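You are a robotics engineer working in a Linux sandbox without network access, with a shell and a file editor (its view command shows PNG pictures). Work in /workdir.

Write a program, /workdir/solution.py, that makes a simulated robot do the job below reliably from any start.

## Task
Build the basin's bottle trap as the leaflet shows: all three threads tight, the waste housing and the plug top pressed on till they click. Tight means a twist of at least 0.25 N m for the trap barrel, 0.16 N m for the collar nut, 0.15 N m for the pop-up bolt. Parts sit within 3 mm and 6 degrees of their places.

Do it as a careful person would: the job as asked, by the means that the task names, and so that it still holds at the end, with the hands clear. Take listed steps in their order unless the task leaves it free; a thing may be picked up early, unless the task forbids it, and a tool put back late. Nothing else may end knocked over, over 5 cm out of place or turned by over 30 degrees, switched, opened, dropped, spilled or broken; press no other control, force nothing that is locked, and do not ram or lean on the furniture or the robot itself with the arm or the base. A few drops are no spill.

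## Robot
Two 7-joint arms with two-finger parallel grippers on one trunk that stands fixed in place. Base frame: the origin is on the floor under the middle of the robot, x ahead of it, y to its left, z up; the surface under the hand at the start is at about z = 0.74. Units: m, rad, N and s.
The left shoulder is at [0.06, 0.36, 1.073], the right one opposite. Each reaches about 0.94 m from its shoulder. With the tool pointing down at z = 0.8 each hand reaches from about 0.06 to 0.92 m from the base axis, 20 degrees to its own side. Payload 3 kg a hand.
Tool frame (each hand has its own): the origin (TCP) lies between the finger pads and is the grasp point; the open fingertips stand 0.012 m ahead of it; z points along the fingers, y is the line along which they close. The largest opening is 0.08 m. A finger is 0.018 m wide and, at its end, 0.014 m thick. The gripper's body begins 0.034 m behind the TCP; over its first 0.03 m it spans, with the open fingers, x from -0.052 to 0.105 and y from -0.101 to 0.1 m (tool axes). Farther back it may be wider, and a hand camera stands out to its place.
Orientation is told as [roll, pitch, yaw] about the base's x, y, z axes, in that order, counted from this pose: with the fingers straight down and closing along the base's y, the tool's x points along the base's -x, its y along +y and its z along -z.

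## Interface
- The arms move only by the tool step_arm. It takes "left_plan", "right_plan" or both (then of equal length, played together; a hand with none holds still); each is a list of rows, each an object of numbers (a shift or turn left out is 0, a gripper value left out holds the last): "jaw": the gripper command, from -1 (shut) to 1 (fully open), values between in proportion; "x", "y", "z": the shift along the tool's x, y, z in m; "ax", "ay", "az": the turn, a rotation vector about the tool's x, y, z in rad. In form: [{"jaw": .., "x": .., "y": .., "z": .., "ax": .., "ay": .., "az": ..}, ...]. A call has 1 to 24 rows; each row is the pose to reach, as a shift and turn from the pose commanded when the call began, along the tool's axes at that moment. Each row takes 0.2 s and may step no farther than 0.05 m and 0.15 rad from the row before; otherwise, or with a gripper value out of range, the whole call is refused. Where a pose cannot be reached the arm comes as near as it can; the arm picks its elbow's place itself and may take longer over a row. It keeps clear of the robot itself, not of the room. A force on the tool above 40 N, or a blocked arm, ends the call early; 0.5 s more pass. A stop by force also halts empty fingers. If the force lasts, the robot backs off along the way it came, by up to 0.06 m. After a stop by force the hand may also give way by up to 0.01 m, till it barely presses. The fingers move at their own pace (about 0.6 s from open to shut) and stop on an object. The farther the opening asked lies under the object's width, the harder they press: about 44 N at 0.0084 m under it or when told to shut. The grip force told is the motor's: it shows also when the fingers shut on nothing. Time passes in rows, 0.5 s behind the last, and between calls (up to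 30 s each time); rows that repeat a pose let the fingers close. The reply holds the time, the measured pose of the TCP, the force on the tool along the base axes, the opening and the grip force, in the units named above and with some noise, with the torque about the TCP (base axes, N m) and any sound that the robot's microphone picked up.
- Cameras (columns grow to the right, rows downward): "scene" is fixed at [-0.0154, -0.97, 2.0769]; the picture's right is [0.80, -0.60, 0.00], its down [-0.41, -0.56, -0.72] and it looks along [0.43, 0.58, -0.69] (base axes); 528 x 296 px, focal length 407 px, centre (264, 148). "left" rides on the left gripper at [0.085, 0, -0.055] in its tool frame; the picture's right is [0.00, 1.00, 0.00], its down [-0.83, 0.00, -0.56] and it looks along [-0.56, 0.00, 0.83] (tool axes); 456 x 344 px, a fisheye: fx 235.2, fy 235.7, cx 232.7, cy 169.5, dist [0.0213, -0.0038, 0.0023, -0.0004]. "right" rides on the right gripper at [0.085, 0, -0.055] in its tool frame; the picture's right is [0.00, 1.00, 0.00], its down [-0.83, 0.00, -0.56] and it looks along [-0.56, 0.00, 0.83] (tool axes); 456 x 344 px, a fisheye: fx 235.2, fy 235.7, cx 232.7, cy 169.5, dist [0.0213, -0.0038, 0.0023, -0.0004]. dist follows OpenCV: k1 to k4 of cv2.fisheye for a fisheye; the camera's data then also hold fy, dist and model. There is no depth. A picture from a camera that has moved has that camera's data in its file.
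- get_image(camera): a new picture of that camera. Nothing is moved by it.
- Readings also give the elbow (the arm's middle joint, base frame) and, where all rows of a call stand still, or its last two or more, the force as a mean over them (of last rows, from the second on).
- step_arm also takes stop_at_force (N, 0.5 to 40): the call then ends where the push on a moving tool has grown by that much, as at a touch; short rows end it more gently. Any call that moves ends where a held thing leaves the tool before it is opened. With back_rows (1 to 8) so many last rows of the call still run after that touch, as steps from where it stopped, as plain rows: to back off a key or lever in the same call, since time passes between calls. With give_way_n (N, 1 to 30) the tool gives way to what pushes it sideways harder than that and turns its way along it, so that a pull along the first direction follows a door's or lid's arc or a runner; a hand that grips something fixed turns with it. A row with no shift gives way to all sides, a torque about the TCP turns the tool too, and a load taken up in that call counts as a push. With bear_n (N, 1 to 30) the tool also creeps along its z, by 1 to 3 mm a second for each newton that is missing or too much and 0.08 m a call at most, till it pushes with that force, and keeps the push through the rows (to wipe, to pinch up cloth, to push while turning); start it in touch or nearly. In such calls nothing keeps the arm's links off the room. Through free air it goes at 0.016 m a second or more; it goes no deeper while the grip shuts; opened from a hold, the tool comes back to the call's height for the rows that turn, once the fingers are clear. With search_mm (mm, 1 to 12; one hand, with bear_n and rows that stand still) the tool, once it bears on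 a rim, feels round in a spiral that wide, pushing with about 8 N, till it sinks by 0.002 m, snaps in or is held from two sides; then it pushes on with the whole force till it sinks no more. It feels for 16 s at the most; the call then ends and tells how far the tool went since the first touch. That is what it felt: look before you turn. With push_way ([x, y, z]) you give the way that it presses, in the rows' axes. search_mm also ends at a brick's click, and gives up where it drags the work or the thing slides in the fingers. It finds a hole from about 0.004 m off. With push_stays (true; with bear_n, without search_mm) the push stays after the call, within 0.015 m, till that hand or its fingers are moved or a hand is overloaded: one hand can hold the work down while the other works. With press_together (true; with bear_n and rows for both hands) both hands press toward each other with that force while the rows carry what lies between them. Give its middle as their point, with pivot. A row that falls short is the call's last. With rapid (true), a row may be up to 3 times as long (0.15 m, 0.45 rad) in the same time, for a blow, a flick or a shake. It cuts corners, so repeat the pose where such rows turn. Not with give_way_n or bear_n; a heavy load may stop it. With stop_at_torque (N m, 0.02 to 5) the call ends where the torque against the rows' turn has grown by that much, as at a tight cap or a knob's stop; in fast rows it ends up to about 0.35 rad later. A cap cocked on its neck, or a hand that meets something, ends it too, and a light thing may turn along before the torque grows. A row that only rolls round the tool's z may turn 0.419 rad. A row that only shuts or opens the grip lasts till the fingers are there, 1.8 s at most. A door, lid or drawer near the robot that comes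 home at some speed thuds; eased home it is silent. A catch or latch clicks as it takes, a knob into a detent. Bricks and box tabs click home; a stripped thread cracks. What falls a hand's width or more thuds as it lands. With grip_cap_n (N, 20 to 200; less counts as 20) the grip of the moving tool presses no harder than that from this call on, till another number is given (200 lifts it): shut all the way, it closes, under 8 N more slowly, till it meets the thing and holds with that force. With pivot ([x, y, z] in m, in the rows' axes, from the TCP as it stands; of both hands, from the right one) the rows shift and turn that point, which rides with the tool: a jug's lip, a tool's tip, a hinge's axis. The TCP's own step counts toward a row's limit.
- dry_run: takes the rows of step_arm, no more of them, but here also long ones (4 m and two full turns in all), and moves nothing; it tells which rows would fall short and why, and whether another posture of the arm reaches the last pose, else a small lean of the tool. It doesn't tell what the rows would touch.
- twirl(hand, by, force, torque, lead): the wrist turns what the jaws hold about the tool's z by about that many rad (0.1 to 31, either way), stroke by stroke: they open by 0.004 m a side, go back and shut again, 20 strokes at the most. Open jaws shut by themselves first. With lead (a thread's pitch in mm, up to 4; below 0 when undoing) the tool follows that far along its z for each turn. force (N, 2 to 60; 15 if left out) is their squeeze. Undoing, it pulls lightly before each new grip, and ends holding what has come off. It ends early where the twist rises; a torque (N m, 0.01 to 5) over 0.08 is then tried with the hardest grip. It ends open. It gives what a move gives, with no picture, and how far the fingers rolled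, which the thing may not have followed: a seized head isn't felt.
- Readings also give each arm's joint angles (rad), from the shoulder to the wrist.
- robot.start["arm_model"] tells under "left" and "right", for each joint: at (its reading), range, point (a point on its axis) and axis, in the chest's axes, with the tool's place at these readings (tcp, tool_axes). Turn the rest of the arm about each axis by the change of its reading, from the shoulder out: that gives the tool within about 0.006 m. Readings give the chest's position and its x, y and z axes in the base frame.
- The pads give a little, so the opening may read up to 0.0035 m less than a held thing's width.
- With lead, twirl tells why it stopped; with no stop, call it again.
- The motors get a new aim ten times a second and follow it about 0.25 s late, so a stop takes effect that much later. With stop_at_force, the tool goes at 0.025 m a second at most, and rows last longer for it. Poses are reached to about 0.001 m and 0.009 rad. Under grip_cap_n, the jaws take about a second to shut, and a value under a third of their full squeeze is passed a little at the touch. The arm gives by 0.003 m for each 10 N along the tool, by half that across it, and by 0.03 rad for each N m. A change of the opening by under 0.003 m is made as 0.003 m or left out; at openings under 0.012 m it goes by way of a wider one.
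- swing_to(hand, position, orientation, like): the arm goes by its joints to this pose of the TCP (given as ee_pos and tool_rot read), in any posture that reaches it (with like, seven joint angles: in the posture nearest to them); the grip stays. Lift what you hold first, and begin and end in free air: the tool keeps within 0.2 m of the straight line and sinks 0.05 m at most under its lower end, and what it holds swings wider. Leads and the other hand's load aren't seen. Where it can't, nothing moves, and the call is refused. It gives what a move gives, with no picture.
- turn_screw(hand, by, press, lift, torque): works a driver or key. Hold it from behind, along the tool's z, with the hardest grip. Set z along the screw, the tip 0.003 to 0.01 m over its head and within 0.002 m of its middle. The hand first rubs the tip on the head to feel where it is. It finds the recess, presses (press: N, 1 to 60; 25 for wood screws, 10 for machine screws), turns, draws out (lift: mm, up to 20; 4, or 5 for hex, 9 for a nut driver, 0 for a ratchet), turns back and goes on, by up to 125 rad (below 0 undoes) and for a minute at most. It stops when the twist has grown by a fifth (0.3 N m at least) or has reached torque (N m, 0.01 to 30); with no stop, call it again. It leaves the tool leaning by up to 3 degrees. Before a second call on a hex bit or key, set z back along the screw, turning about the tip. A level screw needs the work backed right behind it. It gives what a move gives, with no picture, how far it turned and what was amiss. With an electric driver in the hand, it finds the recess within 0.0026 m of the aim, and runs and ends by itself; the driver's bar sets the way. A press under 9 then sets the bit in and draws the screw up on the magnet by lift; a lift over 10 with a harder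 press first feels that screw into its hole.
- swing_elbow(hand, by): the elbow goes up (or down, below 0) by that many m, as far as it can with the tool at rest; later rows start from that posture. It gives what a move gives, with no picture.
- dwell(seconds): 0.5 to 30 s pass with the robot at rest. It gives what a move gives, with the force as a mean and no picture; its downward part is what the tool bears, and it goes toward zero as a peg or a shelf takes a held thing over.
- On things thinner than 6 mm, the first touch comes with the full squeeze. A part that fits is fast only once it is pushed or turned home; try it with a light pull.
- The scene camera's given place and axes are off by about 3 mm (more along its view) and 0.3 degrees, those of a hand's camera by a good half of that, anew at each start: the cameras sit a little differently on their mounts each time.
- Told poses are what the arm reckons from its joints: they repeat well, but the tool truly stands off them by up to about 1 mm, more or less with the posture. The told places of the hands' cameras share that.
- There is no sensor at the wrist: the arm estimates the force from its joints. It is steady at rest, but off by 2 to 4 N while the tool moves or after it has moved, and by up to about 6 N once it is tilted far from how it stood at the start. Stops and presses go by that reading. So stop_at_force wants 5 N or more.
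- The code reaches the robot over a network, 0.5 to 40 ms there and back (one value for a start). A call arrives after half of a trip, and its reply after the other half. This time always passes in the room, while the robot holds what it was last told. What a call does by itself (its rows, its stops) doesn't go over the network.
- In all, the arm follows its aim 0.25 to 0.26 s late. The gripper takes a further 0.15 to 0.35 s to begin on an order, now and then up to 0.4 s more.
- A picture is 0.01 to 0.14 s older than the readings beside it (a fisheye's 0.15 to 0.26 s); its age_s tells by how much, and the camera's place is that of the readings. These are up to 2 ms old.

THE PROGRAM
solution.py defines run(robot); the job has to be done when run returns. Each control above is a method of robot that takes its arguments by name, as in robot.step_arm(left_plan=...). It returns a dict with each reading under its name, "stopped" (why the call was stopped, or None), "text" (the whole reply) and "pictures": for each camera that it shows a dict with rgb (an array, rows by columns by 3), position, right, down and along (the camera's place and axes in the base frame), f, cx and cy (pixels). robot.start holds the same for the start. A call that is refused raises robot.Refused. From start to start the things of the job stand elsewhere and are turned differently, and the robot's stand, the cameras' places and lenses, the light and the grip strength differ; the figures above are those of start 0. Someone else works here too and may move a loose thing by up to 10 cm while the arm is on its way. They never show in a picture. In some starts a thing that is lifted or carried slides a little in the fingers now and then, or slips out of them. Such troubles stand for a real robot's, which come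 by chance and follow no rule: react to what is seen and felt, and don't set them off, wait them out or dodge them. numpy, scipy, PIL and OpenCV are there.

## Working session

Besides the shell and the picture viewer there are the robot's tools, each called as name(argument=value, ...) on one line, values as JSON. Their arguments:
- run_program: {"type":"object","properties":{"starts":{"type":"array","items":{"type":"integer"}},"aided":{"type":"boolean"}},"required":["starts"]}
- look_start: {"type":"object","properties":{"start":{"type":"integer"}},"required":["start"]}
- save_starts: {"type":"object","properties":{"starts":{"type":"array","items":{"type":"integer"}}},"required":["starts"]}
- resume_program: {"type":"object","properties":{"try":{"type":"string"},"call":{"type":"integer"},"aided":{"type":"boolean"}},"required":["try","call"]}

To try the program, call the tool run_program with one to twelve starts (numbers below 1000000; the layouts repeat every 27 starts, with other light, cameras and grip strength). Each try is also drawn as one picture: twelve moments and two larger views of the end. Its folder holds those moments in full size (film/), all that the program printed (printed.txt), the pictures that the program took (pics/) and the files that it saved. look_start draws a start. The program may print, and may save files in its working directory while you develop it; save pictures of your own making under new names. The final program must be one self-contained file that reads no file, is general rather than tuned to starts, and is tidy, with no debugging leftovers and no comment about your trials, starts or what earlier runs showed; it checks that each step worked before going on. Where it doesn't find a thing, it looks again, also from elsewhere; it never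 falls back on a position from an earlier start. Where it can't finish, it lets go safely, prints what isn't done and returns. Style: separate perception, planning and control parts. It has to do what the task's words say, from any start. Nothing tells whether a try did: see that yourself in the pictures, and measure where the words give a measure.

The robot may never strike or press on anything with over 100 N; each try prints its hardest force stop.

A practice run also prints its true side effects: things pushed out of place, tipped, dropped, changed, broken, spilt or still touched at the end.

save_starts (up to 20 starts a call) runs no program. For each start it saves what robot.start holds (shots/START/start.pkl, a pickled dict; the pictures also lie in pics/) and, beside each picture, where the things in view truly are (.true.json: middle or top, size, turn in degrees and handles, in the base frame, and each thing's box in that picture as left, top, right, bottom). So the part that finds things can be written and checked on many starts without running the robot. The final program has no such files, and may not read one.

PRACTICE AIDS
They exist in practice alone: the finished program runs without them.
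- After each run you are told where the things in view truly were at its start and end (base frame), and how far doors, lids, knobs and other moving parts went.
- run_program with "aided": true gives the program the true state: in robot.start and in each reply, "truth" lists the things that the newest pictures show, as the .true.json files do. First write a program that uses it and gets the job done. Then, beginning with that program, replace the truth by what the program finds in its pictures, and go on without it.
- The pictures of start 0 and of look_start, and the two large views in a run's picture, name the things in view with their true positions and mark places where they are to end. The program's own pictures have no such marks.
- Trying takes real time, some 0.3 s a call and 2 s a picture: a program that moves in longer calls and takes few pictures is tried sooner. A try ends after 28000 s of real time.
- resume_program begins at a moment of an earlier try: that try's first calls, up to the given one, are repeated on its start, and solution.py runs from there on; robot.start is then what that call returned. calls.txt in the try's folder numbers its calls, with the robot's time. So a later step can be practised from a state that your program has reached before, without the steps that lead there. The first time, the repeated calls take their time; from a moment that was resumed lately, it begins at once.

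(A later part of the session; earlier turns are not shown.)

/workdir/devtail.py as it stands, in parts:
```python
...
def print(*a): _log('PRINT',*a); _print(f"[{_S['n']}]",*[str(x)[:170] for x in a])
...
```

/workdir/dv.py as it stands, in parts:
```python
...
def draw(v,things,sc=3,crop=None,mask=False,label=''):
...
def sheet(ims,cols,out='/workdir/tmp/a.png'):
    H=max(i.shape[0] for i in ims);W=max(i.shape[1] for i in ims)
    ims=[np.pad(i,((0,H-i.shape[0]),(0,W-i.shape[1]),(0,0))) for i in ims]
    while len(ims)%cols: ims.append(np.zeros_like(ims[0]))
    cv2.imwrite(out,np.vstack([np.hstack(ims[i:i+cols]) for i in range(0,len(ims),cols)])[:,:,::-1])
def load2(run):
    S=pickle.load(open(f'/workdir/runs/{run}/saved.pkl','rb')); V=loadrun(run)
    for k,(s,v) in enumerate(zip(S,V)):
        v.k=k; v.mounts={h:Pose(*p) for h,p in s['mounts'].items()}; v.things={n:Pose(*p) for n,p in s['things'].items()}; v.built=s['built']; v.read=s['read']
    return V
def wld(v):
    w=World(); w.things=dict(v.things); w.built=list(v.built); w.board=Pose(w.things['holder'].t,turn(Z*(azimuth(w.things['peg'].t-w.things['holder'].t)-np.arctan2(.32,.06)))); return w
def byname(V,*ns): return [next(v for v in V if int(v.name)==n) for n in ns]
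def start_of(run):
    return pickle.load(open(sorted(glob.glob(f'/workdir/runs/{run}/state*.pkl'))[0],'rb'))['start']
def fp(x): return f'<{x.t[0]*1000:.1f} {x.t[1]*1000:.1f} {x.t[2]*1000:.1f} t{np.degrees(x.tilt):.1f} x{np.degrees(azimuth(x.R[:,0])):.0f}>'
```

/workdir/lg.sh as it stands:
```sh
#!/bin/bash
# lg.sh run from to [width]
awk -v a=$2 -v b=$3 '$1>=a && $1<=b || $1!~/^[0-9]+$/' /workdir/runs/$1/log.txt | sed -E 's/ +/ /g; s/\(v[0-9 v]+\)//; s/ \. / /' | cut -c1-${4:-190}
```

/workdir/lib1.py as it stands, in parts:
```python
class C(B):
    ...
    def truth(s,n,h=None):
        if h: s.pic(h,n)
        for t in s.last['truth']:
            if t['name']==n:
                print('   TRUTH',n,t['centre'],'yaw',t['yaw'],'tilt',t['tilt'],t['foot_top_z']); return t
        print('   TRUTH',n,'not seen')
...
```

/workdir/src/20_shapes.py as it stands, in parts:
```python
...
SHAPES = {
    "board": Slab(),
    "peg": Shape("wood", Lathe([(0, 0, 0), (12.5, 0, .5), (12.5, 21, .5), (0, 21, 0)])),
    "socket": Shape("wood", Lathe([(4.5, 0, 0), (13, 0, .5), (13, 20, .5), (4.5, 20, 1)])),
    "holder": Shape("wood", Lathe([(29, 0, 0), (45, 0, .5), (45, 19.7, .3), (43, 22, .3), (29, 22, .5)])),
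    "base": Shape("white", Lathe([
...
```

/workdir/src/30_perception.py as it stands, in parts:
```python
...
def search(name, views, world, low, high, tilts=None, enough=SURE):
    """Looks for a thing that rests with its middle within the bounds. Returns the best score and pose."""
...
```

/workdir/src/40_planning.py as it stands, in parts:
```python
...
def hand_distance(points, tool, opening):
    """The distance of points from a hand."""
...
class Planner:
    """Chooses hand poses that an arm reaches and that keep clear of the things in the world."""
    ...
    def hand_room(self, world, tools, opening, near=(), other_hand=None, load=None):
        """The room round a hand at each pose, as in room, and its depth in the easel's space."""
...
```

```bash
cd /workdir && F='^ ?[0-9]+ [0-9]+ (travel|_leave|swing|look_at|inspect|moment|push|=====|refit) '; ./lg.sh 036_start0 735 930 175 | grep -v -E "$F" | awk '/feel/{c++; if(c>3 && c%6) next} !/feel/{c=0} {print}' | head -50
```

```text
 741 1081 fit_held flange <-4.9 -0.3 17.8 t164.6 x-180> v130 -> (0.6721 <-5.2 1.1 17.9 t164.7 x-180>) d[-0.0004, 0.0014, 0.0001] a0.002 mid[0.7404, 0.0676, 0.9684] TRUTH [0.73
 741 1081 aim_at housing  ((flange <741.1 67.6 957.9 t0.1 x-149>) (flange <740.5 67.6 958.9 t0.2 x165>)) -> True <741.8 68.7 892.0 t0.2 x-0>TRUTH [0.741, 0.07, 0.913] t0 y-18.
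 741 1081 lower right <742.3 69.6 940.6 t164.7 x-15> 0.012 0.003
 742 1084 feel right <742.3 69.6 955.6 t164.7 x-15> -> 0.001152 at<742.9 69.3 954.7 t164.6 x-15> F[0.5, -1.3, -0.2] 
 746 1089 feel right <742.3 69.6 936.6 t164.7 x-15> 0.003 -> 0.004192 at<742.2 69.8 940.8 t164.5 x-15> F[0.4, -1.4, 5.5] 
 746 1089 let_go right 0.068
 753 1098 fit_on_trap flange  -> (0.7019 <741.3 68.9 921.5 t0.8 x-0>) mid[0.7415, 0.069, 0.931] TRUTH [0.741, 0.07, 0.931] t0 y163.0 
 763 1114 thread_ripple <851.0 -295.4 751.4 t92.3 x-111> v135 -> 7.246 
 763 1114 thread_ripple <829.6 -351.4 749.0 t87.7 x-111> v135 -> 0.2213 
 763 1114 to_trap bolt () -> Carry(1.8 right G<2.9 -0.0 43.8 t102.0 x180>w0.022) 
 770 1121 take right bolt G<2.9 -0.0 43.8 t102.0 x180>w0.022
 772 1126 feel right <835.0 -336.4 754.7 t168.0 x-112> -> 0.0005499 at<835.3 -336.8 754.8 t168.1 x-112> F[1.4, -1.1, 1.8] 
 774 1128 grip right 0.022 200 -> None w0.0208 f44.0 
 775 1129 put_on right bolt [24]
 776 1129 fit_held bolt <-42.2 0.0 12.0 t102.0 x180> v138 -> (0.5025 <-41.8 -0.0 12.7 t102.2 x180>) d[0.0004, -0.0, 0.0008] a0.004 mid[0.8396, -0.3236, 0.7812] TRUTH [0.84, -0
 783 1139 fit_held bolt <-41.8 -0.0 12.7 t102.2 x180> v140 -> (0.4254 <-41.5 0.4 13.3 t101.8 x-180>) d[0.0003, 0.0005, 0.0005] a0.007 mid[0.7413, 0.0682, 0.9938] TRUTH [0.74, 
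 783 1139 aim_at flange  ((bolt <742.8 68.8 963.6 t0.5 x176>) (bolt <741.2 68.4 963.8 t0.4 x150>)) -> True <742.1 68.9 922.0 t0.8 x-0>TRUTH [0.741, 0.07, 0.931] t0 y163.0 
 783 1139 lower right <738.7 71.5 961.3 t101.8 x-30> 0.007 0.003
 784 1142 feel right <738.7 71.5 971.3 t101.8 x-30> -> 0.0004711 at<738.8 71.0 971.4 t101.7 x-31> F[-1.7, -0.5, -0.3] 
 786 1146 feel right <738.7 71.5 957.3 t101.8 x-30> 0.003 -> 0.007209 at<739.3 71.7 964.5 t101.7 x-30> F[-0.8, 0.4, 1.8] 
 788 1147 feel right <740.0 71.5 971.3 t101.8 x-30> -> 0.0005746 at<739.5 71.7 971.3 t101.7 x-29> F[-1.4, -0.1, -2.5] 
 796 1157 feel right <737.4 71.5 957.3 t101.8 x-30> 0.003 -> 0.007487 at<737.7 71.5 964.8 t101.7 x-31> F[-1.8, 0.2, 0.6] 
 810 1174 feel right <738.1 72.6 957.3 t101.8 x-30> 0.003 -> 0.007387 at<738.1 72.3 964.7 t101.6 x-30> F[-1.3, -1.4, 1.0] 
 828 1193 feel right <736.5 70.2 957.3 t101.8 x-30> 0.003 -> 0.007383 at<736.5 70.3 964.7 t101.8 x-30> F[-0.2, -0.2, 0.4] 
 843 1211 feel right <736.5 72.8 957.3 t101.8 x-30> 0.003 -> 0.007486 at<736.4 73.0 964.8 t101.7 x-30> F[-0.6, -2.6, 0.7] 
 848 1216 PRINT While fitting the bolt: the part does not go down to its place
 848 1216 recover
 849 1218 set_down right
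 850 1218 fit_held bolt <-41.5 0.4 13.3 t101.8 x-180> v141 -> (0.5816 <-41.5 0.9 13.6 t102.6 x180>) d[-0.0, 0.0005, 0.0004] a0.014 mid[0.7444, 0.0669, 0.9937] TRUTH [0.744, 0.
 852 1224 TEXT heard: pop
 853 1224 fit_held bolt <-41.5 0.9 13.6 t102.6 x180> v142 -> (0.5166 <-41.7 1.0 13.5 t103.0 x-180>) d[-0.0002, 0.0001, -0.0001] a0.007 mid[0.754, -0.1997, 0.788] TRUTH [0.752,
 855 1228 feel right <768.7 -204.5 756.2 t167.0 x-21> 0.003 -> 0.02201 at<767.5 -204.6 778.2 t167.0 x-22> F[0.9, -0.9, -0.3] 
 855 1228 let_go right 0.031
 858 1231 to_trap bolt () -> Carry(1.9 right G<2.8 0.8 43.8 t102.0 x-165>w0.022) 
 865 1236 take right bolt G<2.8 0.8 43.8 t102.0 x-165>w0.022
 868 1242 feel right <759.1 -202.8 775.6 t157.9 x-18> -> 0.001227 at<759.9 -203.5 776.2 t157.7 x-18> F[2.7, -0.9, 1.8] 
 871 1244 grip right 0.022 200 -> None w0.0207 f44.5 
 872 1246 put_on right bolt [24]
 873 1246 fit_held bolt <-42.2 -0.0 12.0 t102.0 x-128> v146 -> (0.4563 <-43.2 0.2 7.6 t98.4 x-119>) d[-0.001, 0.0002, -0.0044] a0.062 mid[0.7467, -0.1985, 0.8065] TRUTH [0.745
 879 1254 fit_held bolt <-43.2 0.2 7.6 t98.4 x-119> v148 -> (0.5284 <-42.1 0.6 9.8 t100.0 x-123>) d[0.0011, 0.0004, 0.0022] a0.027 mid[0.7451, 0.0672, 0.9937] TRUTH [0.745, 0.
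 879 1254 aim_at flange  ((bolt <742.3 68.0 966.0 t1.7 x161>) (bolt <745.9 66.9 963.7 t1.6 x135>)) -> False <742.1 68.9 922.0 t0.8 x-0>TRUTH [0.747, 0.066, 0.977] t4 y146.0 
 879 1254 lower right <740.8 70.7 961.2 t100.0 x-29> 0.007 0.003
 881 1259 feel right <740.8 70.7 971.2 t100.0 x-29> -> 0.00112 at<739.9 70.0 971.1 t99.8 x-28> F[-1.3, -1.0, -0.5] 
 885 1263 feel right <740.8 70.7 957.2 t100.0 x-29> 0.003 -> 0.008054 at<740.6 71.0 965.2 t99.8 x-28> F[-2.1, -0.3, 2.0] 
 887 1265 feel right <742.1 70.7 971.2 t100.0 x-29> -> 0.0009757 at<741.8 71.6 970.8 t100.2 x-31> F[-2.0, -0.5, -2.8] 
 897 1276 feel right <739.5 70.7 957.2 t100.0 x-29> 0.003 -> 0.00807 at<739.3 71.3 965.2 t99.6 x-31> F[-1.0, -0.2, 1.8] 
 911 1292 feel right <740.1 71.9 957.2 t100.0 x-29> 0.003 -> 0.008066 at<740.4 72.3 965.2 t99.8 x-29> F[-0.7, -0.9, 1.5] 
 924 1308 feel right <738.5 69.4 957.2 t100.0 x-29> 0.003 -> 0.008258 at<738.8 69.7 965.4 t100.1 x-30> F[-0.2, 0.2, 1.7] 
```

```bash
cd /workdir && cat > tmp/lo.py <<'E'
import re,glob,sys,collections
D=collections.defaultdict(list)
for f in sorted(glob.glob(f'/workdir/runs/{sys.argv[1]}_*/log.txt')):
    name=None;cur=None
    for l in open(f):
        w=l.split()
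        if len(w)<3: continue
        if w[2]=='put_on': name=w[4]
        elif w[2]=='release_trap': name='trap'
        elif w[2]=='lower': cur=[float(w[6])]
        elif w[2]=='feel' and cur is not None:
            if w[9]=='0.003': cur.append(float(re.search(r'at<\S+ \S+ (\S+)',l).group(1))-cur[0])
        elif cur is not None and w[2] not in('TEXT',):
            D[name].append(f.split('/')[-2].split('start')[1]+':'+','.join(f'{x:.1f}' for x in cur[1:5])+('..' if len(cur)>5 else '')); cur=None
for k,v in D.items(): print(k,' '.join(v))
E
python tmp/lo.py '03[3-6]'; grep -h "fit_on_trap bolt" runs/03[3-6]*/log.txt | sed -E 's/ +/ /g; s/\(v[0-9 v]+\)//' | cut -c1-150
```

```text
sieve 1:-0.1 5:3.2,3.0,2.8 1:-4.3 5:-4.3 7:-4.0 0:-3.8 1:-3.5 10:-3.6 11:-4.5 15:-3.9 19:-4.3 2:-3.9 3:-4.4 4:-3.7 5:-3.6 6:-3.9 8:-4.6
seal 5:1.1 1:0.2 5:1.3 7:0.1 0:-0.2 10:0.3 11:-0.3 15:0.9 2:-0.2 4:-0.5 5:1.1 6:0.6 8:0.1
base 7:1.0
barrel 1:-0.3 5:-1.1 7:-2.3 7:-3.6 0:-1.5 10:-2.3 11:-1.1 15:-1.5 2:-1.2 4:-0.9 5:-0.4 6:0.3 8:-2.4
trap 7:1.5 0:1.9 10:-0.7 10:0.2 10:1.8 10:1.5 11:0.1 11:0.7 11:1.8 15:1.9 2:1.5 4:0.3 5:0.1 6:0.7 8:1.0
tube 7:-0.4 0:0.4 10:-0.3 15:0.0 2:-1.2 4:-0.5 5:-0.8 6:0.2 8:0.2
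washer 7:-0.2 0:-0.1 10:-0.1 15:-0.1 2:0.0 2:-0.1 4:-0.5 5:1.1 6:0.3 8:0.1
nut 7:0.1 0:0.8 10:-1.2 15:-0.5 2:-0.9 4:0.0 5:-0.5 6:-0.4 8:-0.8
housing 7:0.2 0:-0.2 10:-0.2 15:-0.5 2:-0.7 4:-0.8 5:0.2 6:0.0 8:-0.2
gasket 7:0.3 0:1.1 10:0.1 15:0.6 4:-0.1 5:-0.3 6:-0.1
flange 7:3.8,3.8,-0.9 0:0.2 10:6.3,6.2,6.4,5.9.. 10:16.0,14.8,-3.2 15:-0.6 4:6.1,6.2,6.6,6.3.. 4:9.0,9.0,8.8,9.0.. 4:9.4,9.8,9.4,9.4.. 4:8.0,8.0,7.9,8.2.. 4:7.9,8.2,8.3,8.4.. 4:3.0,-0.7 5:4.4,4.5,4.2,4.3.. 5:-3.1 6:-1.5
bolt 7:-3.0 0:3.2,3.4,3.5,3.2.. 0:4.0,4.2,4.0,4.1.. 10:-2.1 15:4.1,4.2,4.0,4.2.. 4:-1.5 5:2.7 6:-0.6
plug 7:-1.7 10:-2.5 15:0.4 4:-0.4 5:-1.6 6:-1.5
 743 1098 fit_on_trap bolt  . -> (0.5208 <739.7 16.9 917.2 t0.5 x-0>) mid[0.7397, 0.0167, 0.9472] TRUTH [0.739, 0.017, 0.948] t2 y109.0 
 826 1217 fit_on_trap bolt  . -> (0.5069 <740.7 18.8 911.5 t0.2 x0>) mid[0.7408, 0.0187, 0.9415] TRUTH [0.74, 0.018, 0.941] t0 y144.0 
 863 1292 fit_on_trap bolt  . -> (0.4977 <739.9 19.2 910.2 t0.2 x0>) mid[0.7399, 0.0191, 0.9402] TRUTH [0.74, 0.019, 0.941] t0 y122.0 
1733 2463 fit_on_trap bolt  . -> (0.5849 <741.8 -29.2 917.8 t0.1 x0>) mid[0.7418, -0.0293, 0.9478] TRUTH [0.741, -0.03, 0.948] t0 y-39.0 
1823 2596 fit_on_trap bolt  . -> (0.5641 <742.0 -28.9 910.1 t0.1 x-0>) mid[0.742, -0.0289, 0.9401] TRUTH [0.741, -0.029, 0.941] t0 y-4.0 
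1981 2827 fit_on_trap bolt  . -> (0.5854 <742.7 -29.2 908.9 t0.3 x-0>) mid[0.7428, -0.0291, 0.9389] TRUTH [0.742, -0.03, 0.939] t0 y150.0 
2033 2912 fit_on_trap bolt  . -> (0.6361 <741.9 -29.0 908.1 t0.7 x0>) mid[0.7423, -0.029, 0.9381] TRUTH [0.742, -0.03, 0.939] t0 y146.0 
 923 1422 fit_on_trap bolt  . -> (0.552 <792.9 -28.1 920.2 t0.4 x0>) mid[0.7927, -0.028, 0.9502] TRUTH [0.79, -0.028, 0.948] t2 y-62.0 
1097 1756 fit_on_trap bolt  . -> (0.6161 <793.6 -30.8 910.2 t0.4 x-0>) mid[0.7935, -0.031, 0.9402] TRUTH [0.791, -0.03, 0.941] t0 y66.0 
1156 1850 fit_on_trap bolt  . -> (0.5585 <793.9 -30.7 910.0 t0.1 x0>) mid[0.7939, -0.0306, 0.94] TRUTH [0.792, -0.03, 0.941] t0 y28.0 
1352 1873 fit_on_trap bolt  . -> (0.6227 <738.2 -27.2 918.7 t0.3 x-0>) mid[0.7381, -0.0274, 0.9487] TRUTH [0.738, -0.029, 0.948] t1 y-66.0 
1429 1997 fit_on_trap bolt  . -> (0.635 <739.2 -28.3 910.3 t0.2 x-0>) mid[0.7392, -0.0283, 0.9403] TRUTH [0.739, -0.03, 0.941] t0 y-28.0 
1472 2070 fit_on_trap bolt  . -> (0.6594 <739.7 -28.3 910.0 t0.2 x0>) mid[0.7396, -0.0282, 0.94] TRUTH [0.74, -0.03, 0.941] t0 y-66.0 
 830 1249 fit_on_trap bolt  . -> (0.5874 <743.2 -32.8 918.5 t2.8 x0>) mid[0.744, -0.0341, 0.9484] TRUTH [0.744, -0.033, 0.948] t3 y102.0 
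 837 1260 fit_on_trap bolt  . -> (0.5472 <743.4 -33.9 918.0 t0.9 x0>) mid[0.7438, -0.0341, 0.948] TRUTH [0.744, -0.033, 0.948] t3 y102.0 
 846 1272 fit_on_trap bolt  . -> (0.4619 <743.4 -34.1 917.3 t0.6 x0>) mid[0.7437, -0.0343, 0.9473] TRUTH [0.744, -0.033, 0.948] t3 y102.0 
 852 1278 fit_on_trap bolt  . -> (0.4979 <743.1 -31.7 917.8 t3.4 x0>) mid[0.7438, -0.0333, 0.9478] TRUTH [0.744, -0.033, 0.948] t3 y102.0 
 938 1427 fit_on_trap bolt  . -> (0.4892 <743.2 -32.2 910.4 t0.7 x-0>) mid[0.7429, -0.0325, 0.9404] TRUTH [0.743, -0.032, 0.941] t2 y133.0 
 942 1439 fit_on_trap bolt  . -> (0.4856 <742.7 -32.0 910.3 t0.6 x-0>) mid[0.7426, -0.0323, 0.9403] TRUTH [0.743, -0.032, 0.941] t2 y133.0 
1076 1635 fit_on_trap bolt  . -> (0.5052 <740.2 -30.0 908.4 t0.3 x0>) mid[0.7403, -0.0301, 0.9384] TRUTH [0.741, -0.029, 0.939] t0 y-76.0 
 792 1177 fit_on_trap bolt  . -> (0.5575 <740.8 -31.0 918.3 t0.5 x-0>) mid[0.7407, -0.0313, 0.9483] TRUTH [0.741, -0.03, 0.948] t0 y-145.0 
 875 1304 fit_on_trap bolt  . -> (0.5481 <739.0 -29.9 910.0 t0.3 x-0>) mid[0.7389, -0.03, 0.94] TRUTH [0.74, -0.029, 0.941] t0 y-109.0 
 916 1372 fit_on_trap bolt  . -> (0.5208 <739.7 -29.7 909.2 t0.1 x-0>) mid[0.7397, -0.0297, 0.9392] TRUTH [0.74, -0.029, 0.941] t0 y-158.0 
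```

```bash
cd /workdir && grep -h "fit_held bolt" runs/03[5-6]*/log.txt | sed -E 's/ +/ /g; s/.*-> \(//; s/d\[.*\] a//' | cut -c1-150 | awk '$7>0' | grep "0\.9[0-9]*\] TRUTH"; F='^ ?[0-9]+ [0-9]+ (travel|_leave|swing|look_at|inspect|moment|push|=====|refit) '; ./lg.sh 036_start15 870 925 175 | grep -v -E "$F" | grep -E "0.003 ->|PRINT|TEXT|lower|let_go|aim" | cut -c1-140; cat > tmp/t.py <<'E'
exec(open('/workdir/dv.py').read())
V=load2('036_start0'); ims=[]
for v in V:
    n=int(v.name)
    if 750<n<880: print(n,{k:(t['centre'],t['tilt']) for k,t in v.raw.items() if k in('base','housing','flange','bolt')})
E
python tmp/t.py
```

```text
0.468 <-39.2 0.2 25.0 t117.5 x-180>) 0.026 mid[0.7384, 0.0193, 0.9933] TRUTH [0.738, 0.02, 0.997] t1 y109.0 
0.4254 <-41.5 0.4 13.3 t101.8 x-180>) 0.007 mid[0.7413, 0.0682, 0.9938] TRUTH [0.74, 0.069, 0.991] t2 y-64.0 
0.5816 <-41.5 0.9 13.6 t102.6 x180>) 0.014 mid[0.7444, 0.0669, 0.9937] TRUTH [0.744, 0.068, 0.991] t1 y-64.0 
0.5284 <-42.1 0.6 9.8 t100.0 x-123>) 0.027 mid[0.7451, 0.0672, 0.9937] TRUTH [0.745, 0.068, 0.991] t4 y-79.0 
0.5409 <-42.0 0.9 9.8 t99.2 x-121>) 0.013 mid[0.745, 0.0671, 0.993] TRUTH [0.744, 0.068, 0.99] t2 y-80.0 
0.5505 <-42.1 1.0 8.8 t97.7 x-116>) 0.027 mid[0.7447, 0.0673, 0.993] TRUTH [0.744, 0.068, 0.99] t2 y-80.0 
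0.5671 <-42.1 0.9 8.4 t97.1 x-115>) 0.010 mid[0.7447, 0.0673, 0.9939] TRUTH [0.744, 0.068, 0.991] t2 y-80.0 
0.5711 <-42.0 0.9 8.2 t97.0 x-114>) 0.001 mid[0.7446, 0.0674, 0.9939] TRUTH [0.744, 0.068, 0.991] t2 y-80.0 
0.5776 <-41.9 0.9 8.2 t97.0 x-114>) 0.001 mid[0.7446, 0.0674, 0.994] TRUTH [0.744, 0.068, 0.991] t2 y-80.0 
0.4893 <-43.2 1.2 6.1 t89.7 x0>) 0.013 mid[0.7413, -0.0295, 0.9906] TRUTH [0.741, -0.032, 0.994] t0 y-39.0 
0.2553 <-44.9 -0.0 5.7 t91.4 x180>) 0.002 mid[0.7938, -0.0287, 0.9902] TRUTH [0.793, -0.032, 0.993] t2 y-61.0 
0.5383 <-43.4 -0.5 5.1 t90.8 x180>) 0.001 mid[0.7387, -0.0279, 0.9926] TRUTH [0.737, -0.028, 0.994] t1 y-66.0 
0.4703 <-41.1 0.3 7.2 t94.2 x-180>) 0.045 mid[0.7406, -0.0316, 0.9895] TRUTH [0.74, -0.03, 0.987] t1 y102.0 
0.399 <-40.3 0.7 5.1 t91.6 x180>) 0.001 mid[0.7398, -0.0316, 0.9939] TRUTH [0.739, -0.029, 0.995] t1 y-146.0 
 870 1351 aim_at flange  ((bolt <794.8 -29.6 958.6 t0.5 x-136>) (bolt <793.7 -28.8 960.2 t0.3 x-90>)) -> True <793.8 -30.5 922.1 t0.2 x-0>TR
 870 1351 lower right <793.9 -35.0 963.1 t91.4 x86> 0.007 0.003
 874 1358 feel right <793.9 -35.0 959.1 t91.4 x86> 0.003 -> 0.008161 at<794.2 -34.6 967.2 t91.3 x93> F[1.3, -3.4, -0.3] 
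 880 1365 feel right <795.2 -35.0 959.1 t91.4 x86> 0.003 -> 0.008268 at<795.8 -34.9 967.3 t91.9 x89> F[0.9, -2.0, 0.2] 
 884 1369 feel right <792.6 -35.0 959.1 t91.4 x86> 0.003 -> 0.008048 at<792.7 -34.9 967.1 t91.0 x104> F[1.5, -2.5, 1.7] 
 889 1375 feel right <794.6 -33.9 959.1 t91.4 x86> 0.003 -> 0.008258 at<795.0 -33.9 967.3 t91.2 x83> F[4.2, -3.3, 0.9] 
 894 1381 feel right <793.3 -36.1 959.1 t91.4 x86> 0.003 -> 0.008259 at<793.7 -36.0 967.3 t91.2 x90> F[2.3, -2.9, 0.0] 
 898 1386 feel right <793.3 -33.9 959.1 t91.4 x86> 0.003 -> 0.008157 at<793.4 -33.5 967.2 t91.5 x90> F[2.3, -2.5, 1.0] 
 903 1391 feel right <794.6 -36.1 959.1 t91.4 x86> 0.003 -> 0.008371 at<794.7 -35.5 967.4 t91.7 x85> F[1.1, -2.5, -0.7] 
 907 1396 feel right <796.2 -33.7 959.1 t91.4 x86> 0.003 -> 0.008189 at<796.9 -33.3 967.2 t91.4 x102> F[2.4, -3.1, 3.0] 
 911 1401 feel right <791.7 -36.3 959.1 t91.4 x86> 0.003 -> 0.008251 at<791.8 -36.5 967.3 t91.2 x99> F[2.1, -5.3, 0.5] 
 915 1406 feel right <793.9 -32.4 959.1 t91.4 x86> 0.003 -> 0.002517 at<793.8 -30.8 961.0 t91.0 x96> F[1.7, -1.0, 1.2] 
 915 1406 let_go right 0.031
753 {'flange': ([0.741, 0.07, 0.931], 0), 'housing': ([0.741, 0.07, 0.913], 0), 'bolt': ([0.84, -0.322, 0.751], 91), 'base': ([0.741, 0.07, 0.776], 0)}
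756 {'flange': ([0.741, 0.07, 0.931], 0), 'housing': ([0.741, 0.07, 0.913], 0), 'bolt': ([0.84, -0.322, 0.751], 91), 'base': ([0.741, 0.07, 0.776], 0)}
759 {'flange': ([0.741, 0.07, 0.931], 0), 'housing': ([0.741, 0.07, 0.913], 0), 'bolt': ([0.84, -0.322, 0.751], 91), 'base': ([0.741, 0.07, 0.776], 0)}
763 {'flange': ([0.741, 0.07, 0.931], 0), 'housing': ([0.741, 0.07, 0.913], 0), 'bolt': ([0.84, -0.322, 0.751], 91), 'base': ([0.741, 0.07, 0.776], 0)}
767 {'flange': ([0.741, 0.07, 0.931], 0), 'housing': ([0.741, 0.07, 0.913], 0), 'bolt': ([0.84, -0.322, 0.751], 91), 'base': ([0.741, 0.07, 0.776], 0)}
770 {'flange': ([0.741, 0.07, 0.931], 0), 'housing': ([0.741, 0.07, 0.913], 0), 'bolt': ([0.84, -0.322, 0.751], 91), 'base': ([0.741, 0.07, 0.776], 0)}
776 {'flange': ([0.741, 0.07, 0.931], 0), 'housing': ([0.741, 0.07, 0.913], 0), 'bolt': ([0.84, -0.322, 0.781], 91), 'base': ([0.741, 0.07, 0.776], 0)}
780 {'flange': ([0.741, 0.07, 0.931], 0), 'housing': ([0.741, 0.07, 0.913], 0), 'bolt': ([0.741, 0.069, 0.991], 2), 'base': ([0.741, 0.07, 0.776], 0)}
783 {'flange': ([0.741, 0.07, 0.931], 0), 'housing': ([0.741, 0.07, 0.913], 0), 'bolt': ([0.74, 0.069, 0.991], 2), 'base': ([0.741, 0.07, 0.776], 0)}
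850 {'flange': ([0.743, 0.068, 0.974], 1), 'housing': ([0.743, 0.068, 0.955], 1), 'bolt': ([0.744, 0.068, 0.991], 1), 'base': ([0.74, 0.07, 0.776], 1)}
853 {'flange': ([0.737, -0.191, 0.786], 90), 'housing': ([0.72, -0.184, 0.787], 89), 'bolt': ([0.752, -0.198, 0.788], 89), 'base': ([0.74, 0.071, 0.776], 0)}
858 {'flange': ([0.734, -0.191, 0.776], 84), 'housing': ([0.712, -0.182, 0.777], 95), 'bolt': ([0.745, -0.195, 0.774], 95), 'base': ([0.74, 0.071, 0.776], 0)}
862 {'flange': ([0.734, -0.191, 0.776], 84), 'housing': ([0.712, -0.182, 0.777], 95), 'bolt': ([0.745, -0.195, 0.774], 95), 'base': ([0.74, 0.071, 0.776], 0)}
865 {'flange': ([0.734, -0.191, 0.776], 84), 'housing': ([0.712, -0.182, 0.777], 95), 'bolt': ([0.745, -0.195, 0.774], 95), 'base': ([0.74, 0.071, 0.776], 0)}
873 {'flange': ([0.735, -0.194, 0.805], 98), 'housing': ([0.712, -0.185, 0.808], 94), 'bolt': ([0.745, -0.197, 0.805], 94), 'base': ([0.74, 0.071, 0.776], 0)}
876 {'flange': ([0.744, 0.067, 0.979], 4), 'housing': ([0.745, 0.067, 0.958], 4), 'bolt': ([0.743, 0.068, 0.993], 4), 'base': ([0.74, 0.071, 0.776], 0)}
879 {'flange': ([0.747, 0.066, 0.977], 4), 'housing': ([0.747, 0.066, 0.956], 4), 'bolt': ([0.745, 0.068, 0.991], 4), 'base': ([0.74, 0.071, 0.776], 0)}
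```

```bash
cd /workdir && F='^ ?[0-9]+ [0-9]+ (travel|_leave|swing|look_at|inspect|moment|push|=====|recover|find) '; ./lg.sh 036_start6 625 760 185 | grep -v -E "$F" | head -34; echo; ./lg.sh 036_start6 916 935 185 | grep -v -E "$F" | uniq | head -12
```

```text
 628 957 refit bolt <799.4 -396.5 753.5 t94.2 x-60>  -> (0.4796 <802.4 -396.9 751.3 t90.0 x-149>) mid[0.8172, -0.423, 0.7513] TRUTH [0.818, -0.422, 0.751] t91 y-152.0 
 628 957 search bolt  [0.7893, -0.4475] [0.8393, -0.3975] -> (0.5153 <833.1 -449.0 749.9 t90.3 x-58>) mid[0.8171, -0.4236, 0.7498] TRUTH [0.818, -0.422, 0.751] t91 y-152.0 
 631 961 thread_ripple <833.2 -448.6 748.3 t86.4 x-57> v110 -> 0.2836 
 631 961 thread_ripple <801.0 -398.1 752.1 t93.6 x-57> v110 -> 0.7485 
 631 961 to_trap bolt () -> Carry(3.6 right G<6.5 -0.0 41.5 t90.0 x180>w0.022) 
 635 966 refit bolt <801.2 -398.2 749.7 t89.7 x122>  -> (0.4423 <810.6 -396.4 755.8 t90.0 x28>) mid[0.8245, -0.423, 0.7558] TRUTH [0.824, -0.419, 0.751] t91 y-151.0 
 635 966 PRINT While fitting the bolt: the bolt rests otherwise than was thought
 635 966 recover
 642 973 search bolt  [0.6945, -0.553] [0.9545, -0.293] -> (0.5476 <808.9 -393.1 751.9 t94.0 x120>) mid[0.8235, -0.4192, 0.7498] TRUTH [0.824, -0.419, 0.751] t91 y-151.0 
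 648 980 refit bolt <808.9 -393.1 751.9 t94.0 x-61>  -> (0.4731 <808.8 -393.3 751.8 t90.0 x27>) mid[0.8227, -0.4199, 0.7518] TRUTH [0.824, -0.419, 0.751] t91 y-151.0 
 648 980 search bolt  [0.7985, -0.4442] [0.8485, -0.3942] -> (0.5241 <808.8 -393.1 751.4 t92.3 x121>) mid[0.8233, -0.4193, 0.7502] TRUTH [0.824, -0.419, 0.751] t91 y-151.0 
 651 985 thread_ripple <808.6 -393.2 752.0 t93.2 x-61> v116 -> 2.022 
 651 985 thread_ripple <837.9 -445.5 748.6 t86.8 x-61> v116 -> 0.1012 
 651 985 to_trap bolt ((right <823.2 -433.3 756.4 t179.7 x-58>)) -> None 
 651 985 move_aside bolt
 651 985 to_free_spot bolt ((right <823.2 -433.3 756.4 t179.7 x-58>)) -> Carry(2.2 right G<10.3 2.2 21.0 t90.0 x-168>w0.0216) 
 655 990 refit bolt <808.8 -393.1 751.4 t92.3 x-61>  -> (0.572 <818.1 -388.4 746.7 t92.8 x-63>) mid[0.8298, -0.416, 0.7453] TRUTH [0.83, -0.418, 0.751] t91 y-157.0 
 655 990 PRINT While fitting the bolt: the bolt rests otherwise than was thought
 655 990 recover
 662 998 search bolt  [0.6998, -0.546] [0.9598, -0.286] -> (0.5232 <817.8 -392.0 753.1 t95.7 x107>) mid[0.8295, -0.4194, 0.7502] TRUTH [0.83, -0.418, 0.751] t91 y-157.0 
 668 1005 refit bolt <817.8 -392.0 753.1 t95.7 x-67>  -> (0.4597 <818.3 -391.5 751.8 t90.0 x19>) mid[0.8286, -0.4197, 0.7518] TRUTH [0.83, -0.418, 0.751] t91 y-157.0 
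 668 1005 search bolt  [0.8045, -0.4444] [0.8545, -0.3944] -> (0.4918 <818.2 -391.7 751.5 t91.7 x112>) mid[0.8293, -0.4196, 0.7506] TRUTH [0.83, -0.418, 0.751] t91 y-157.0 
 671 1011 thread_ripple <817.8 -391.6 752.8 t93.8 x-68> v122 -> 2.233 
 671 1011 thread_ripple <840.7 -446.9 748.9 t86.2 x-68> v122 -> 0.1961 
 671 1011 to_trap bolt ((right <823.2 -433.3 756.4 t179.7 x-58>) (right <817.2 -412.8 760.8 t167.8 x-61>)) -> None 
 671 1011 move_aside bolt
 671 1011 to_free_spot bolt ((right <823.2 -433.3 756.4 t179.7 x-58>) (right <817.2 -412.8 760.8 t167.8 x-61>)) -> Carry(2.0 right G<3.0 -0.0 39.0 t90.0 x-0>w0.0216) 
 676 1021 refit bolt <818.2 -391.7 751.5 t91.7 x-68>  -> (0.4947 <825.1 -389.6 751.8 t90.0 x14>) mid[0.8328, -0.4186, 0.7518] TRUTH [0.835, -0.418, 0.751] t91 y-164.0 
 679 1023 refit bolt <825.1 -389.6 751.8 t90.0 x14>  -> (0.5023 <825.1 -389.9 751.8 t90.0 x14>) mid[0.8329, -0.4189, 0.7518] TRUTH [0.835, -0.418, 0.751] t91 y-164.0 
 679 1023 take right bolt G<3.0 -0.0 39.0 t90.0 x-0>w0.0216
 683 1029 feel right <835.3 -427.6 754.8 t179.8 x105> -> 0.01834 at<835.8 -426.9 773.1 t179.7 x105> F[-0.1, 1.3, 0.9] 
 683 1029 PRINT While fitting the bolt: something is in the fingers' way
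 683 1029 recover
 683 1029 let_go right 0.0302 0.04

 916 1372 fit_on_trap bolt  -> (0.5208 <739.7 -29.7 909.2 t0.1 x-0>) mid[0.7397, -0.0297, 0.9392] TRUTH [0.74, -0.029, 0.941] t0 y-158.0 
 920 1383 refit plug <963.9 -269.8 745.1 t5.1 x42>  -> (0.238 <967.0 -266.6 747.0 t6.3 x42>) mid[0.9663, -0.2657, 0.7574] TRUTH [0.717, -0.418, 0.75] t0 y-144.0 
 920 1383 search plug  [0.9382, -0.2955] [0.9882, -0.2455] -> (0.4791 <970.5 -259.2 746.4 t48.5 x180>) mid[0.9628, -0.2606, 0.7533] TRUTH [0.717, -0.418, 0.75] t0 y-144.0 
 920 1383 to_trap plug () -> None 
 920 1383 move_aside plug
 920 1383 to_free_spot plug () -> None 
 920 1383 PRINT While fitting the plug: no hand has room there
 920 1383 recover
 926 1388 search plug  [0.8328, -0.3906] [1.0928, -0.1306] -> (0.6093 <1032.6 -337.6 755.1 t57.8 x15>) mid[1.041, -0.3347, 0.7607] TRUTH [0.717, -0.418, 0.75] t0 y-144.0 cpu3
 926 1388 PRINT While fitting the plug: the plug is not where it was
 926 1388 recover
 926 1388 search plug () [0.911, -0.4647] [1.171, -0.2047] -> (0 None) 
```

```bash
cd /workdir && F='^ ?[0-9]+ [0-9]+ (travel|_leave|swing|look_at|inspect|moment|push|=====|recover|find) '; grep "search tube" runs/036_start11/log.txt | head -1 | sed -E 's/ +/ /g' | cut -c1-230; ./lg.sh 036_start11 615 700 185 | grep -v -E "$F" | uniq | head -24
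```

```text
 49 55 search tube (v0 v1 v2 v3 v4 v5) . [0.5118, -0.5002] [0.9668, 0.4398] -> (0.4883 <882.0 -202.6 750.6 t87.3 x92>) mid[0.8806, -0.1537, 0.7529] TRUTH [0.765, 0.402, 0.756] t90 y179.0 cpu9
 615 895 fit_on_trap barrel  -> (0.6193 <739.8 -29.4 794.1 t0.6 x-86>) mid[0.741, -0.0472, 0.8299] TRUTH [0.74, -0.047, 0.831] t0 y-88.0 cpu3
 625 916 refit tube <882.0 -202.6 750.6 t87.3 x-88>  -> (0.3699 <880.9 -205.5 755.8 t90.0 x-1>) mid[0.8809, -0.1565, 0.7558] TRUTH [0.765, 0.402, 0.756] t90 y179.0 
 625 916 search tube  [0.8556, -0.1787] [0.9056, -0.1287] -> (0.4738 <885.9 -125.7 750.2 t89.9 x-90>) mid[0.8856, -0.1747, 0.7503] TRUTH [0.765, 0.402, 0.756] t90 y179.0 
 625 916 to_trap tube () -> None 
 625 916 move_aside tube
 625 916 to_free_spot tube () -> None 
 625 916 PRINT While fitting the tube: no hand has room there
 625 916 recover
 631 926 search tube  [0.7556, -0.3047] [1.0156, -0.0447] -> (0.5169 <926.0 -187.7 761.4 t89.5 x-101>) mid[0.9165, -0.2358, 0.7619] TRUTH [0.765, 0.402, 0.756] t90 y179.0 cpu4
 638 941 refit tube <926.0 -187.7 761.4 t89.5 x79>  -> (0.4053 <928.3 -189.6 759.9 t91.1 x-99>) mid[0.9213, -0.2381, 0.759] TRUTH [0.765, 0.402, 0.756] t90 y179.0 
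 638 941 search tube  [0.8915, -0.2608] [0.9415, -0.2108] -> (0 None) 
 638 941 to_trap tube () -> None 
 638 941 move_aside tube
 638 941 to_free_spot tube () -> None 
 638 941 PRINT While fitting the tube: no hand has room there
 638 941 recover
 644 948 search tube  [0.7913, -0.3681] [1.0513, -0.1081] -> (0.4727 <925.7 -247.9 750.7 t17.9 x-0>) mid[0.9262, -0.2329, 0.7973] TRUTH [0.765, 0.402, 0.756] t90 y179.0 
 651 960 refit tube <925.7 -247.9 750.7 t17.9 x-92>  -> (0.2792 <925.8 -251.3 747.8 t19.8 x-92>) mid[0.9275, -0.2348, 0.7939] TRUTH [0.765, 0.402, 0.756] t90 y179.0 
 651 960 search tube  [0.9012, -0.2579] [0.9512, -0.2079] -> (0.4776 <928.9 -190.3 758.0 t89.9 x-174>) mid[0.9196, -0.2384, 0.758] TRUTH [0.765, 0.402, 0.756] t90 y179.0 
 651 960 to_trap tube () -> None 
 651 960 move_aside tube
 651 960 to_free_spot tube () -> None 
 651 960 PRINT While fitting the tube: no hand has room there
 651 960 recover
```

```bash
cd /workdir && ./lg.sh 036_start6 628 636 150 | grep -E "travel|look_at"; cat > tmp/t.py <<'E'
exec(open('/workdir/dv.py').read())
V=load2('036_start6'); P=Planner(start_of('036_start6')); ims=[]
for n in (628,631,635,651,671):
    v=byname(V,n)[0]; w=wld(v); w.things['bolt']=v.truth['bolt']
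    print(n,fp(v.tool),v.raw['bolt']['centre'],v.raw['bolt']['yaw'],P.hand_room(w,[v.tool],0.08), hand_distance(v.truth['bolt'](SHAPES['bolt'].skin),v.tool,0.08).min())
    ims.append(draw(v,{},1.3,label=v.name))
sheet(ims,3)
E
python tmp/t.py
```

```text
 628 957 look_at [0.8171, -0.4236, 0.7498] 0.075 1
 628 957 travel right <746.6 -423.6 768.4 t180.0 x-0> 0.08
 631 961 travel right <823.0 -433.0 856.4 t179.7 x-58> 0.034 (bolt)
 635 966 look_at [0.8245, -0.423, 0.778] 0.25
 635 966 travel right <824.5 -477.9 930.2 t180.0 x-90> 0.08
628 <817.4 -426.4 828.6 t179.8 x-45> [0.818, -0.422, 0.751] -152.0 [array([0.06766205]), array([0.05]), array([0.])] 0.06260290125637889
631 <747.0 -423.5 769.0 t179.6 x-0> [0.821, -0.42, 0.751] -148.0 [array([0.00801732]), array([0.05]), array([0.])] 0.048740422747279785
635 <823.4 -432.9 855.4 t179.7 x-58> [0.824, -0.419, 0.751] -151.0 [array([0.09410321]), array([0.05]), array([0.])] 0.08681687295714395
651 <753.1 -419.4 768.4 t180.0 x-0> [0.824, -0.419, 0.751] -151.0 [array([0.0074]), array([0.05]), array([0.])] 0.04774636661162635
671 <758.8 -419.2 768.5 t179.8 x0> [0.83, -0.418, 0.751] -157.0 [array([0.00760208]), array([0.05]), array([0.])] 0.049915569093580234
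```

View /workdir/tmp/a.png

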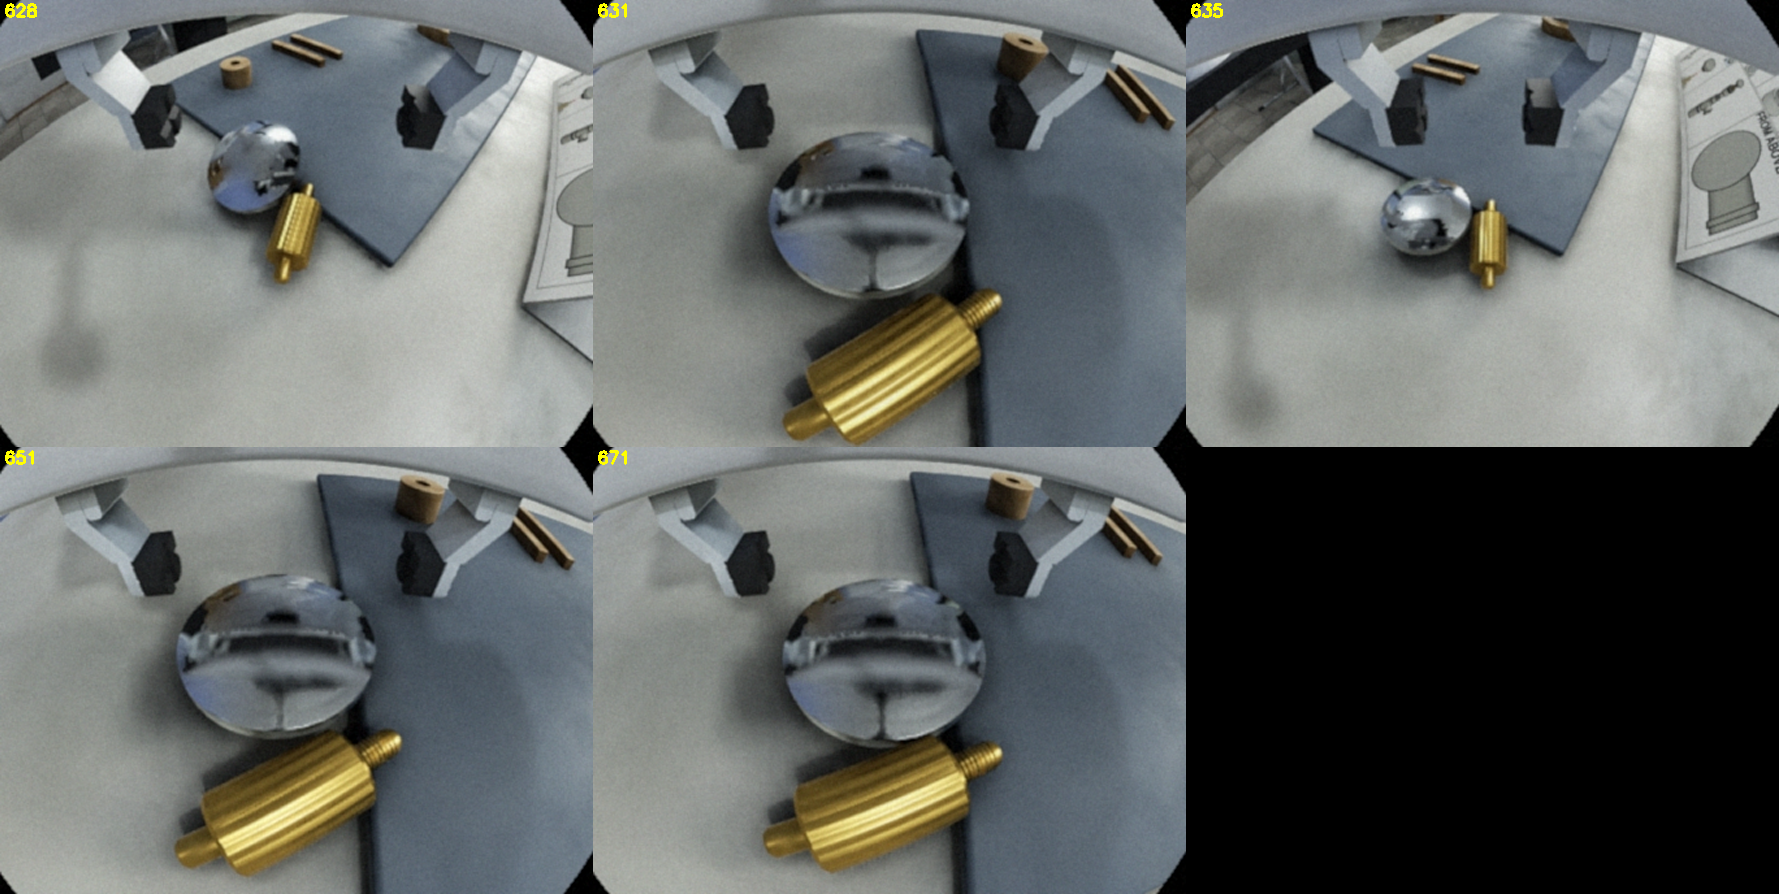

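```bash
cd /workdir && sed -n 95,253p src/10_geometry.py
```

```text
    def turned(self, vector, about):
        M = turn(vector)
        return Pose(about + M @ (self.t - about), M @ self.R)

    def gap(self, other):
        """Distance and angle to another pose."""
        return np.linalg.norm(other.t - self.t), np.linalg.norm(turn_of(self.R.T @ other.R))

    def toward(self, other, share):
        return Pose(self.t + share * (other.t - self.t), self.R @ turn(share * turn_of(self.R.T @ other.R)))

    @property
    def axis(self):
        return self.R[:, 2]

    @property
    def tilt(self):
        return between(self.axis, Z)


def spun(pose, spins=SPINS):
    """The pose turned about the vertical through its origin by each of the angles."""
    return [pose.turned(spin * Z, pose.t) for spin in spins]


class Lathe:
    """A solid of revolution.

    Its outline runs counter-clockwise through (radius, height, weight) in mm; the weight says how
    much the rim at that corner counts as an edge in a picture.
    """

    CELL, BORDER, STEP = 0.0005, 0.02, 0.0015

    def __init__(self, outline, frame=Pose()):
        corners = np.array(outline, float)
        self.frame = frame
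        self.r, self.z, self.weight = corners[:, 0] / 1000, corners[:, 1] / 1000, corners[:, 2]
        self.dr, self.dz = np.roll(self.r, -1) - self.r, np.roll(self.z, -1) - self.z
        length = np.hypot(self.dr, self.dz)
        self.nr, self.nz = self.dz / length, -self.dr / length
        counts = (2 * np.pi * self.r / self.STEP).astype(int)
        self.rim = np.repeat(np.arange(len(counts)), counts)
        self.rim_angle = np.concatenate([np.linspace(0, 2 * np.pi, n, endpoint=False) for n in counts])
        counts = np.where(self.nr > 0.3, (length / self.STEP).astype(int), 0)
        self.wall = np.repeat(np.arange(len(counts)), counts)
        self.wall_share = np.concatenate([(np.arange(n) + 0.5) / max(n, 1) for n in counts])
        self.field = self._distance_field()

    def _distance_field(self):
        r, z = np.meshgrid(np.arange(0, self.r.max() + self.BORDER, self.CELL),
                           np.arange(self.z.min() - self.BORDER, self.z.max() + self.BORDER, self.CELL))
        nearest, inside = np.full(r.shape, np.inf), np.zeros(r.shape, bool)
        for r0, z0, dr, dz in zip(self.r, self.z, self.dr, self.dz):
            if r0 == 0 and dr == 0:
                continue
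            share = np.clip(((r - r0) * dr + (z - z0) * dz) / (dr * dr + dz * dz), 0, 1)
            nearest = np.minimum(nearest, np.hypot(r - r0 - share * dr, z - z0 - share * dz))
            if dz:
                inside ^= ((z0 > z) != (z0 + dz > z)) & (r < r0 + (z - z0) * dr / dz)
        return np.where(inside, -nearest, nearest).astype(np.float32)

    def distance(self, points):
        """Signed distance of points, given in the part's frame, from the surface."""
        p = self.frame.local(points)
        col = np.hypot(p[..., 0], p[..., 1]) / self.CELL
        row = (p[..., 2] - self.z.min() + self.BORDER) / self.CELL
        i = np.clip(np.rint(row), 0, self.field.shape[0] - 1).astype(int)
        j = np.minimum(np.rint(col), self.field.shape[1] - 1).astype(int)
        near = self.field[i, j]
        beyond = np.hypot(row - i, col - j)
        return near + np.where(beyond > 1, 0.8 * beyond * self.CELL, 0)

    def edges(self, eye, stride):
        """Rims and limbs as seen from the eye: points, tangents, weights and places on the outline."""
        e = self.frame.local(eye)
        reach, bearing = np.hypot(e[0], e[1]) + 1e-9, azimuth(e)
        i, a = self.rim[::stride], self.rim_angle[::stride]
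        out, up = reach * np.cos(a - bearing) - self.r[i], e[2] - self.z[i]
        before, after = (self.nr[k] * out + self.nz[k] * up > 0 for k in (i - 1, i))
        weight = np.where(before != after, np.maximum(self.weight[i], 0.6), self.weight[i] * before)
        j, share = self.wall[::stride], self.wall_share[::stride]
        cosine = (self.nr[j] * self.r[j] - self.nz[j] * (e[2] - self.z[j])) / (self.nr[j] * reach)
        spread = np.arccos(np.clip(cosine, -1, 1))
        b, j, share = np.r_[bearing + spread, bearing - spread], np.tile(j, 2), np.tile(share, 2)
        r, z = np.r_[self.r[i], self.r[j] + share * self.dr[j]], np.r_[self.z[i], self.z[j] + share * self.dz[j]]
        angle = np.r_[a, b]
        points = np.c_[r * np.cos(angle), r * np.sin(angle), z]
        tangents = np.r_[np.c_[-np.sin(a), np.cos(a), 0 * a],
                         np.c_[-self.nz[j] * np.cos(b), -self.nz[j] * np.sin(b), self.nr[j]]]
        weight = np.r_[weight, np.tile(0.7 * (np.abs(cosine) < 0.98), 2)]
        keep = weight > 0
        return self.frame(points[keep]), tangents[keep] @ self.frame.R.T, weight[keep], np.r_[i, j + share][keep]

    def skin(self, spacing):
        """Points all over the surface and their normals, in the part's frame."""
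        points, normals = [], []
        for r0, z0, dr, dz, nr, nz in zip(self.r, self.z, self.dr, self.dz, self.nr, self.nz):
            n = int(np.hypot(dr, dz) / spacing) + 1
            for share in (np.arange(n) + 0.5) / n:
                r = r0 + share * dr
                a = np.linspace(0, 2 * np.pi, int(2 * np.pi * r / spacing), endpoint=False)
                points.append(np.c_[r * np.cos(a), r * np.sin(a), z0 + share * dz + 0 * a])
                normals.append(np.c_[nr * np.cos(a), nr * np.sin(a), nz + 0 * a])
        return self.frame(np.concatenate(points)), np.concatenate(normals) @ self.frame.R.T


class Shape:
    """A thing's form and colour. Its frame has the origin at the foot and z along its axis."""

    def __init__(self, colour, *lathes):
        self.colour, self.lathes = colour, lathes
        self.height, self.radius = lathes[0].z.max(), lathes[0].r.max()
        self.middle = self.height / 2 * Z
        skins = [lathe.skin(0.005) for lathe in lathes]
        self.skin, self.normals = (np.concatenate(columns) for columns in zip(*skins))
        self.bound = np.linalg.norm(self.skin - self.middle, axis=1).max() + 0.003
        self.round = len(lathes) == 1

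    def distance(self, points):
        return np.minimum.reduce([lathe.distance(points) for lathe in self.lathes])

    def hides(self, points, eye):
        """Whether the shape lies between each point and the eye, all given in its frame."""
        ray = unit(eye - points)
        along = ((self.middle - points) * ray).sum(axis=1)
        aside = np.linalg.norm(points + along[:, None] * ray - self.middle, axis=1)
        near = np.flatnonzero((aside < self.bound) & (along > -self.bound))
        steps = np.maximum(along[near] - self.bound, 0.001)[:, None] + np.arange(0, 2 * self.bound, 0.002)
        hidden = np.zeros(len(points), bool)
        marched = points[near, None] + steps[..., None] * ray[near, None]
        hidden[near] = (self.distance(marched) < -0.0004).any(axis=1)
        return hidden

    def edges(self, eye, stride):
        found = [lathe.edges(eye, stride) for lathe in self.lathes]
        points, tangents, weights, places = (np.concatenate(columns) for columns in zip(*found))
        seen = ~self.hides(points, eye)
        return points[seen], tangents[seen], weights[seen], places[seen]


class Slab:
    """The outline of the board's top, with its frame at the middle of the top."""

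    colour, middle, bound = None, np.zeros(3), 0.4

    def edges(self, eye, stride):
        points, tangents = [], []
        for along, across in ((0, 1), (1, 0)):
            for side in (-1, 1):
                run = np.arange(0.01 - BOARD_HALF[along], BOARD_HALF[along] - 0.01, 0.006)
                points.append(run[:, None] * np.eye(3)[along] + side * BOARD_HALF[across] * np.eye(3)[across])
                tangents.append(np.tile(np.eye(3)[along], (len(run), 1)))
        points = np.concatenate(points)
        return points, np.concatenate(tangents), np.full(len(points), 0.5), np.zeros(len(points))

    def hides(self, points, eye):
        return np.zeros(len(points), bool)
```

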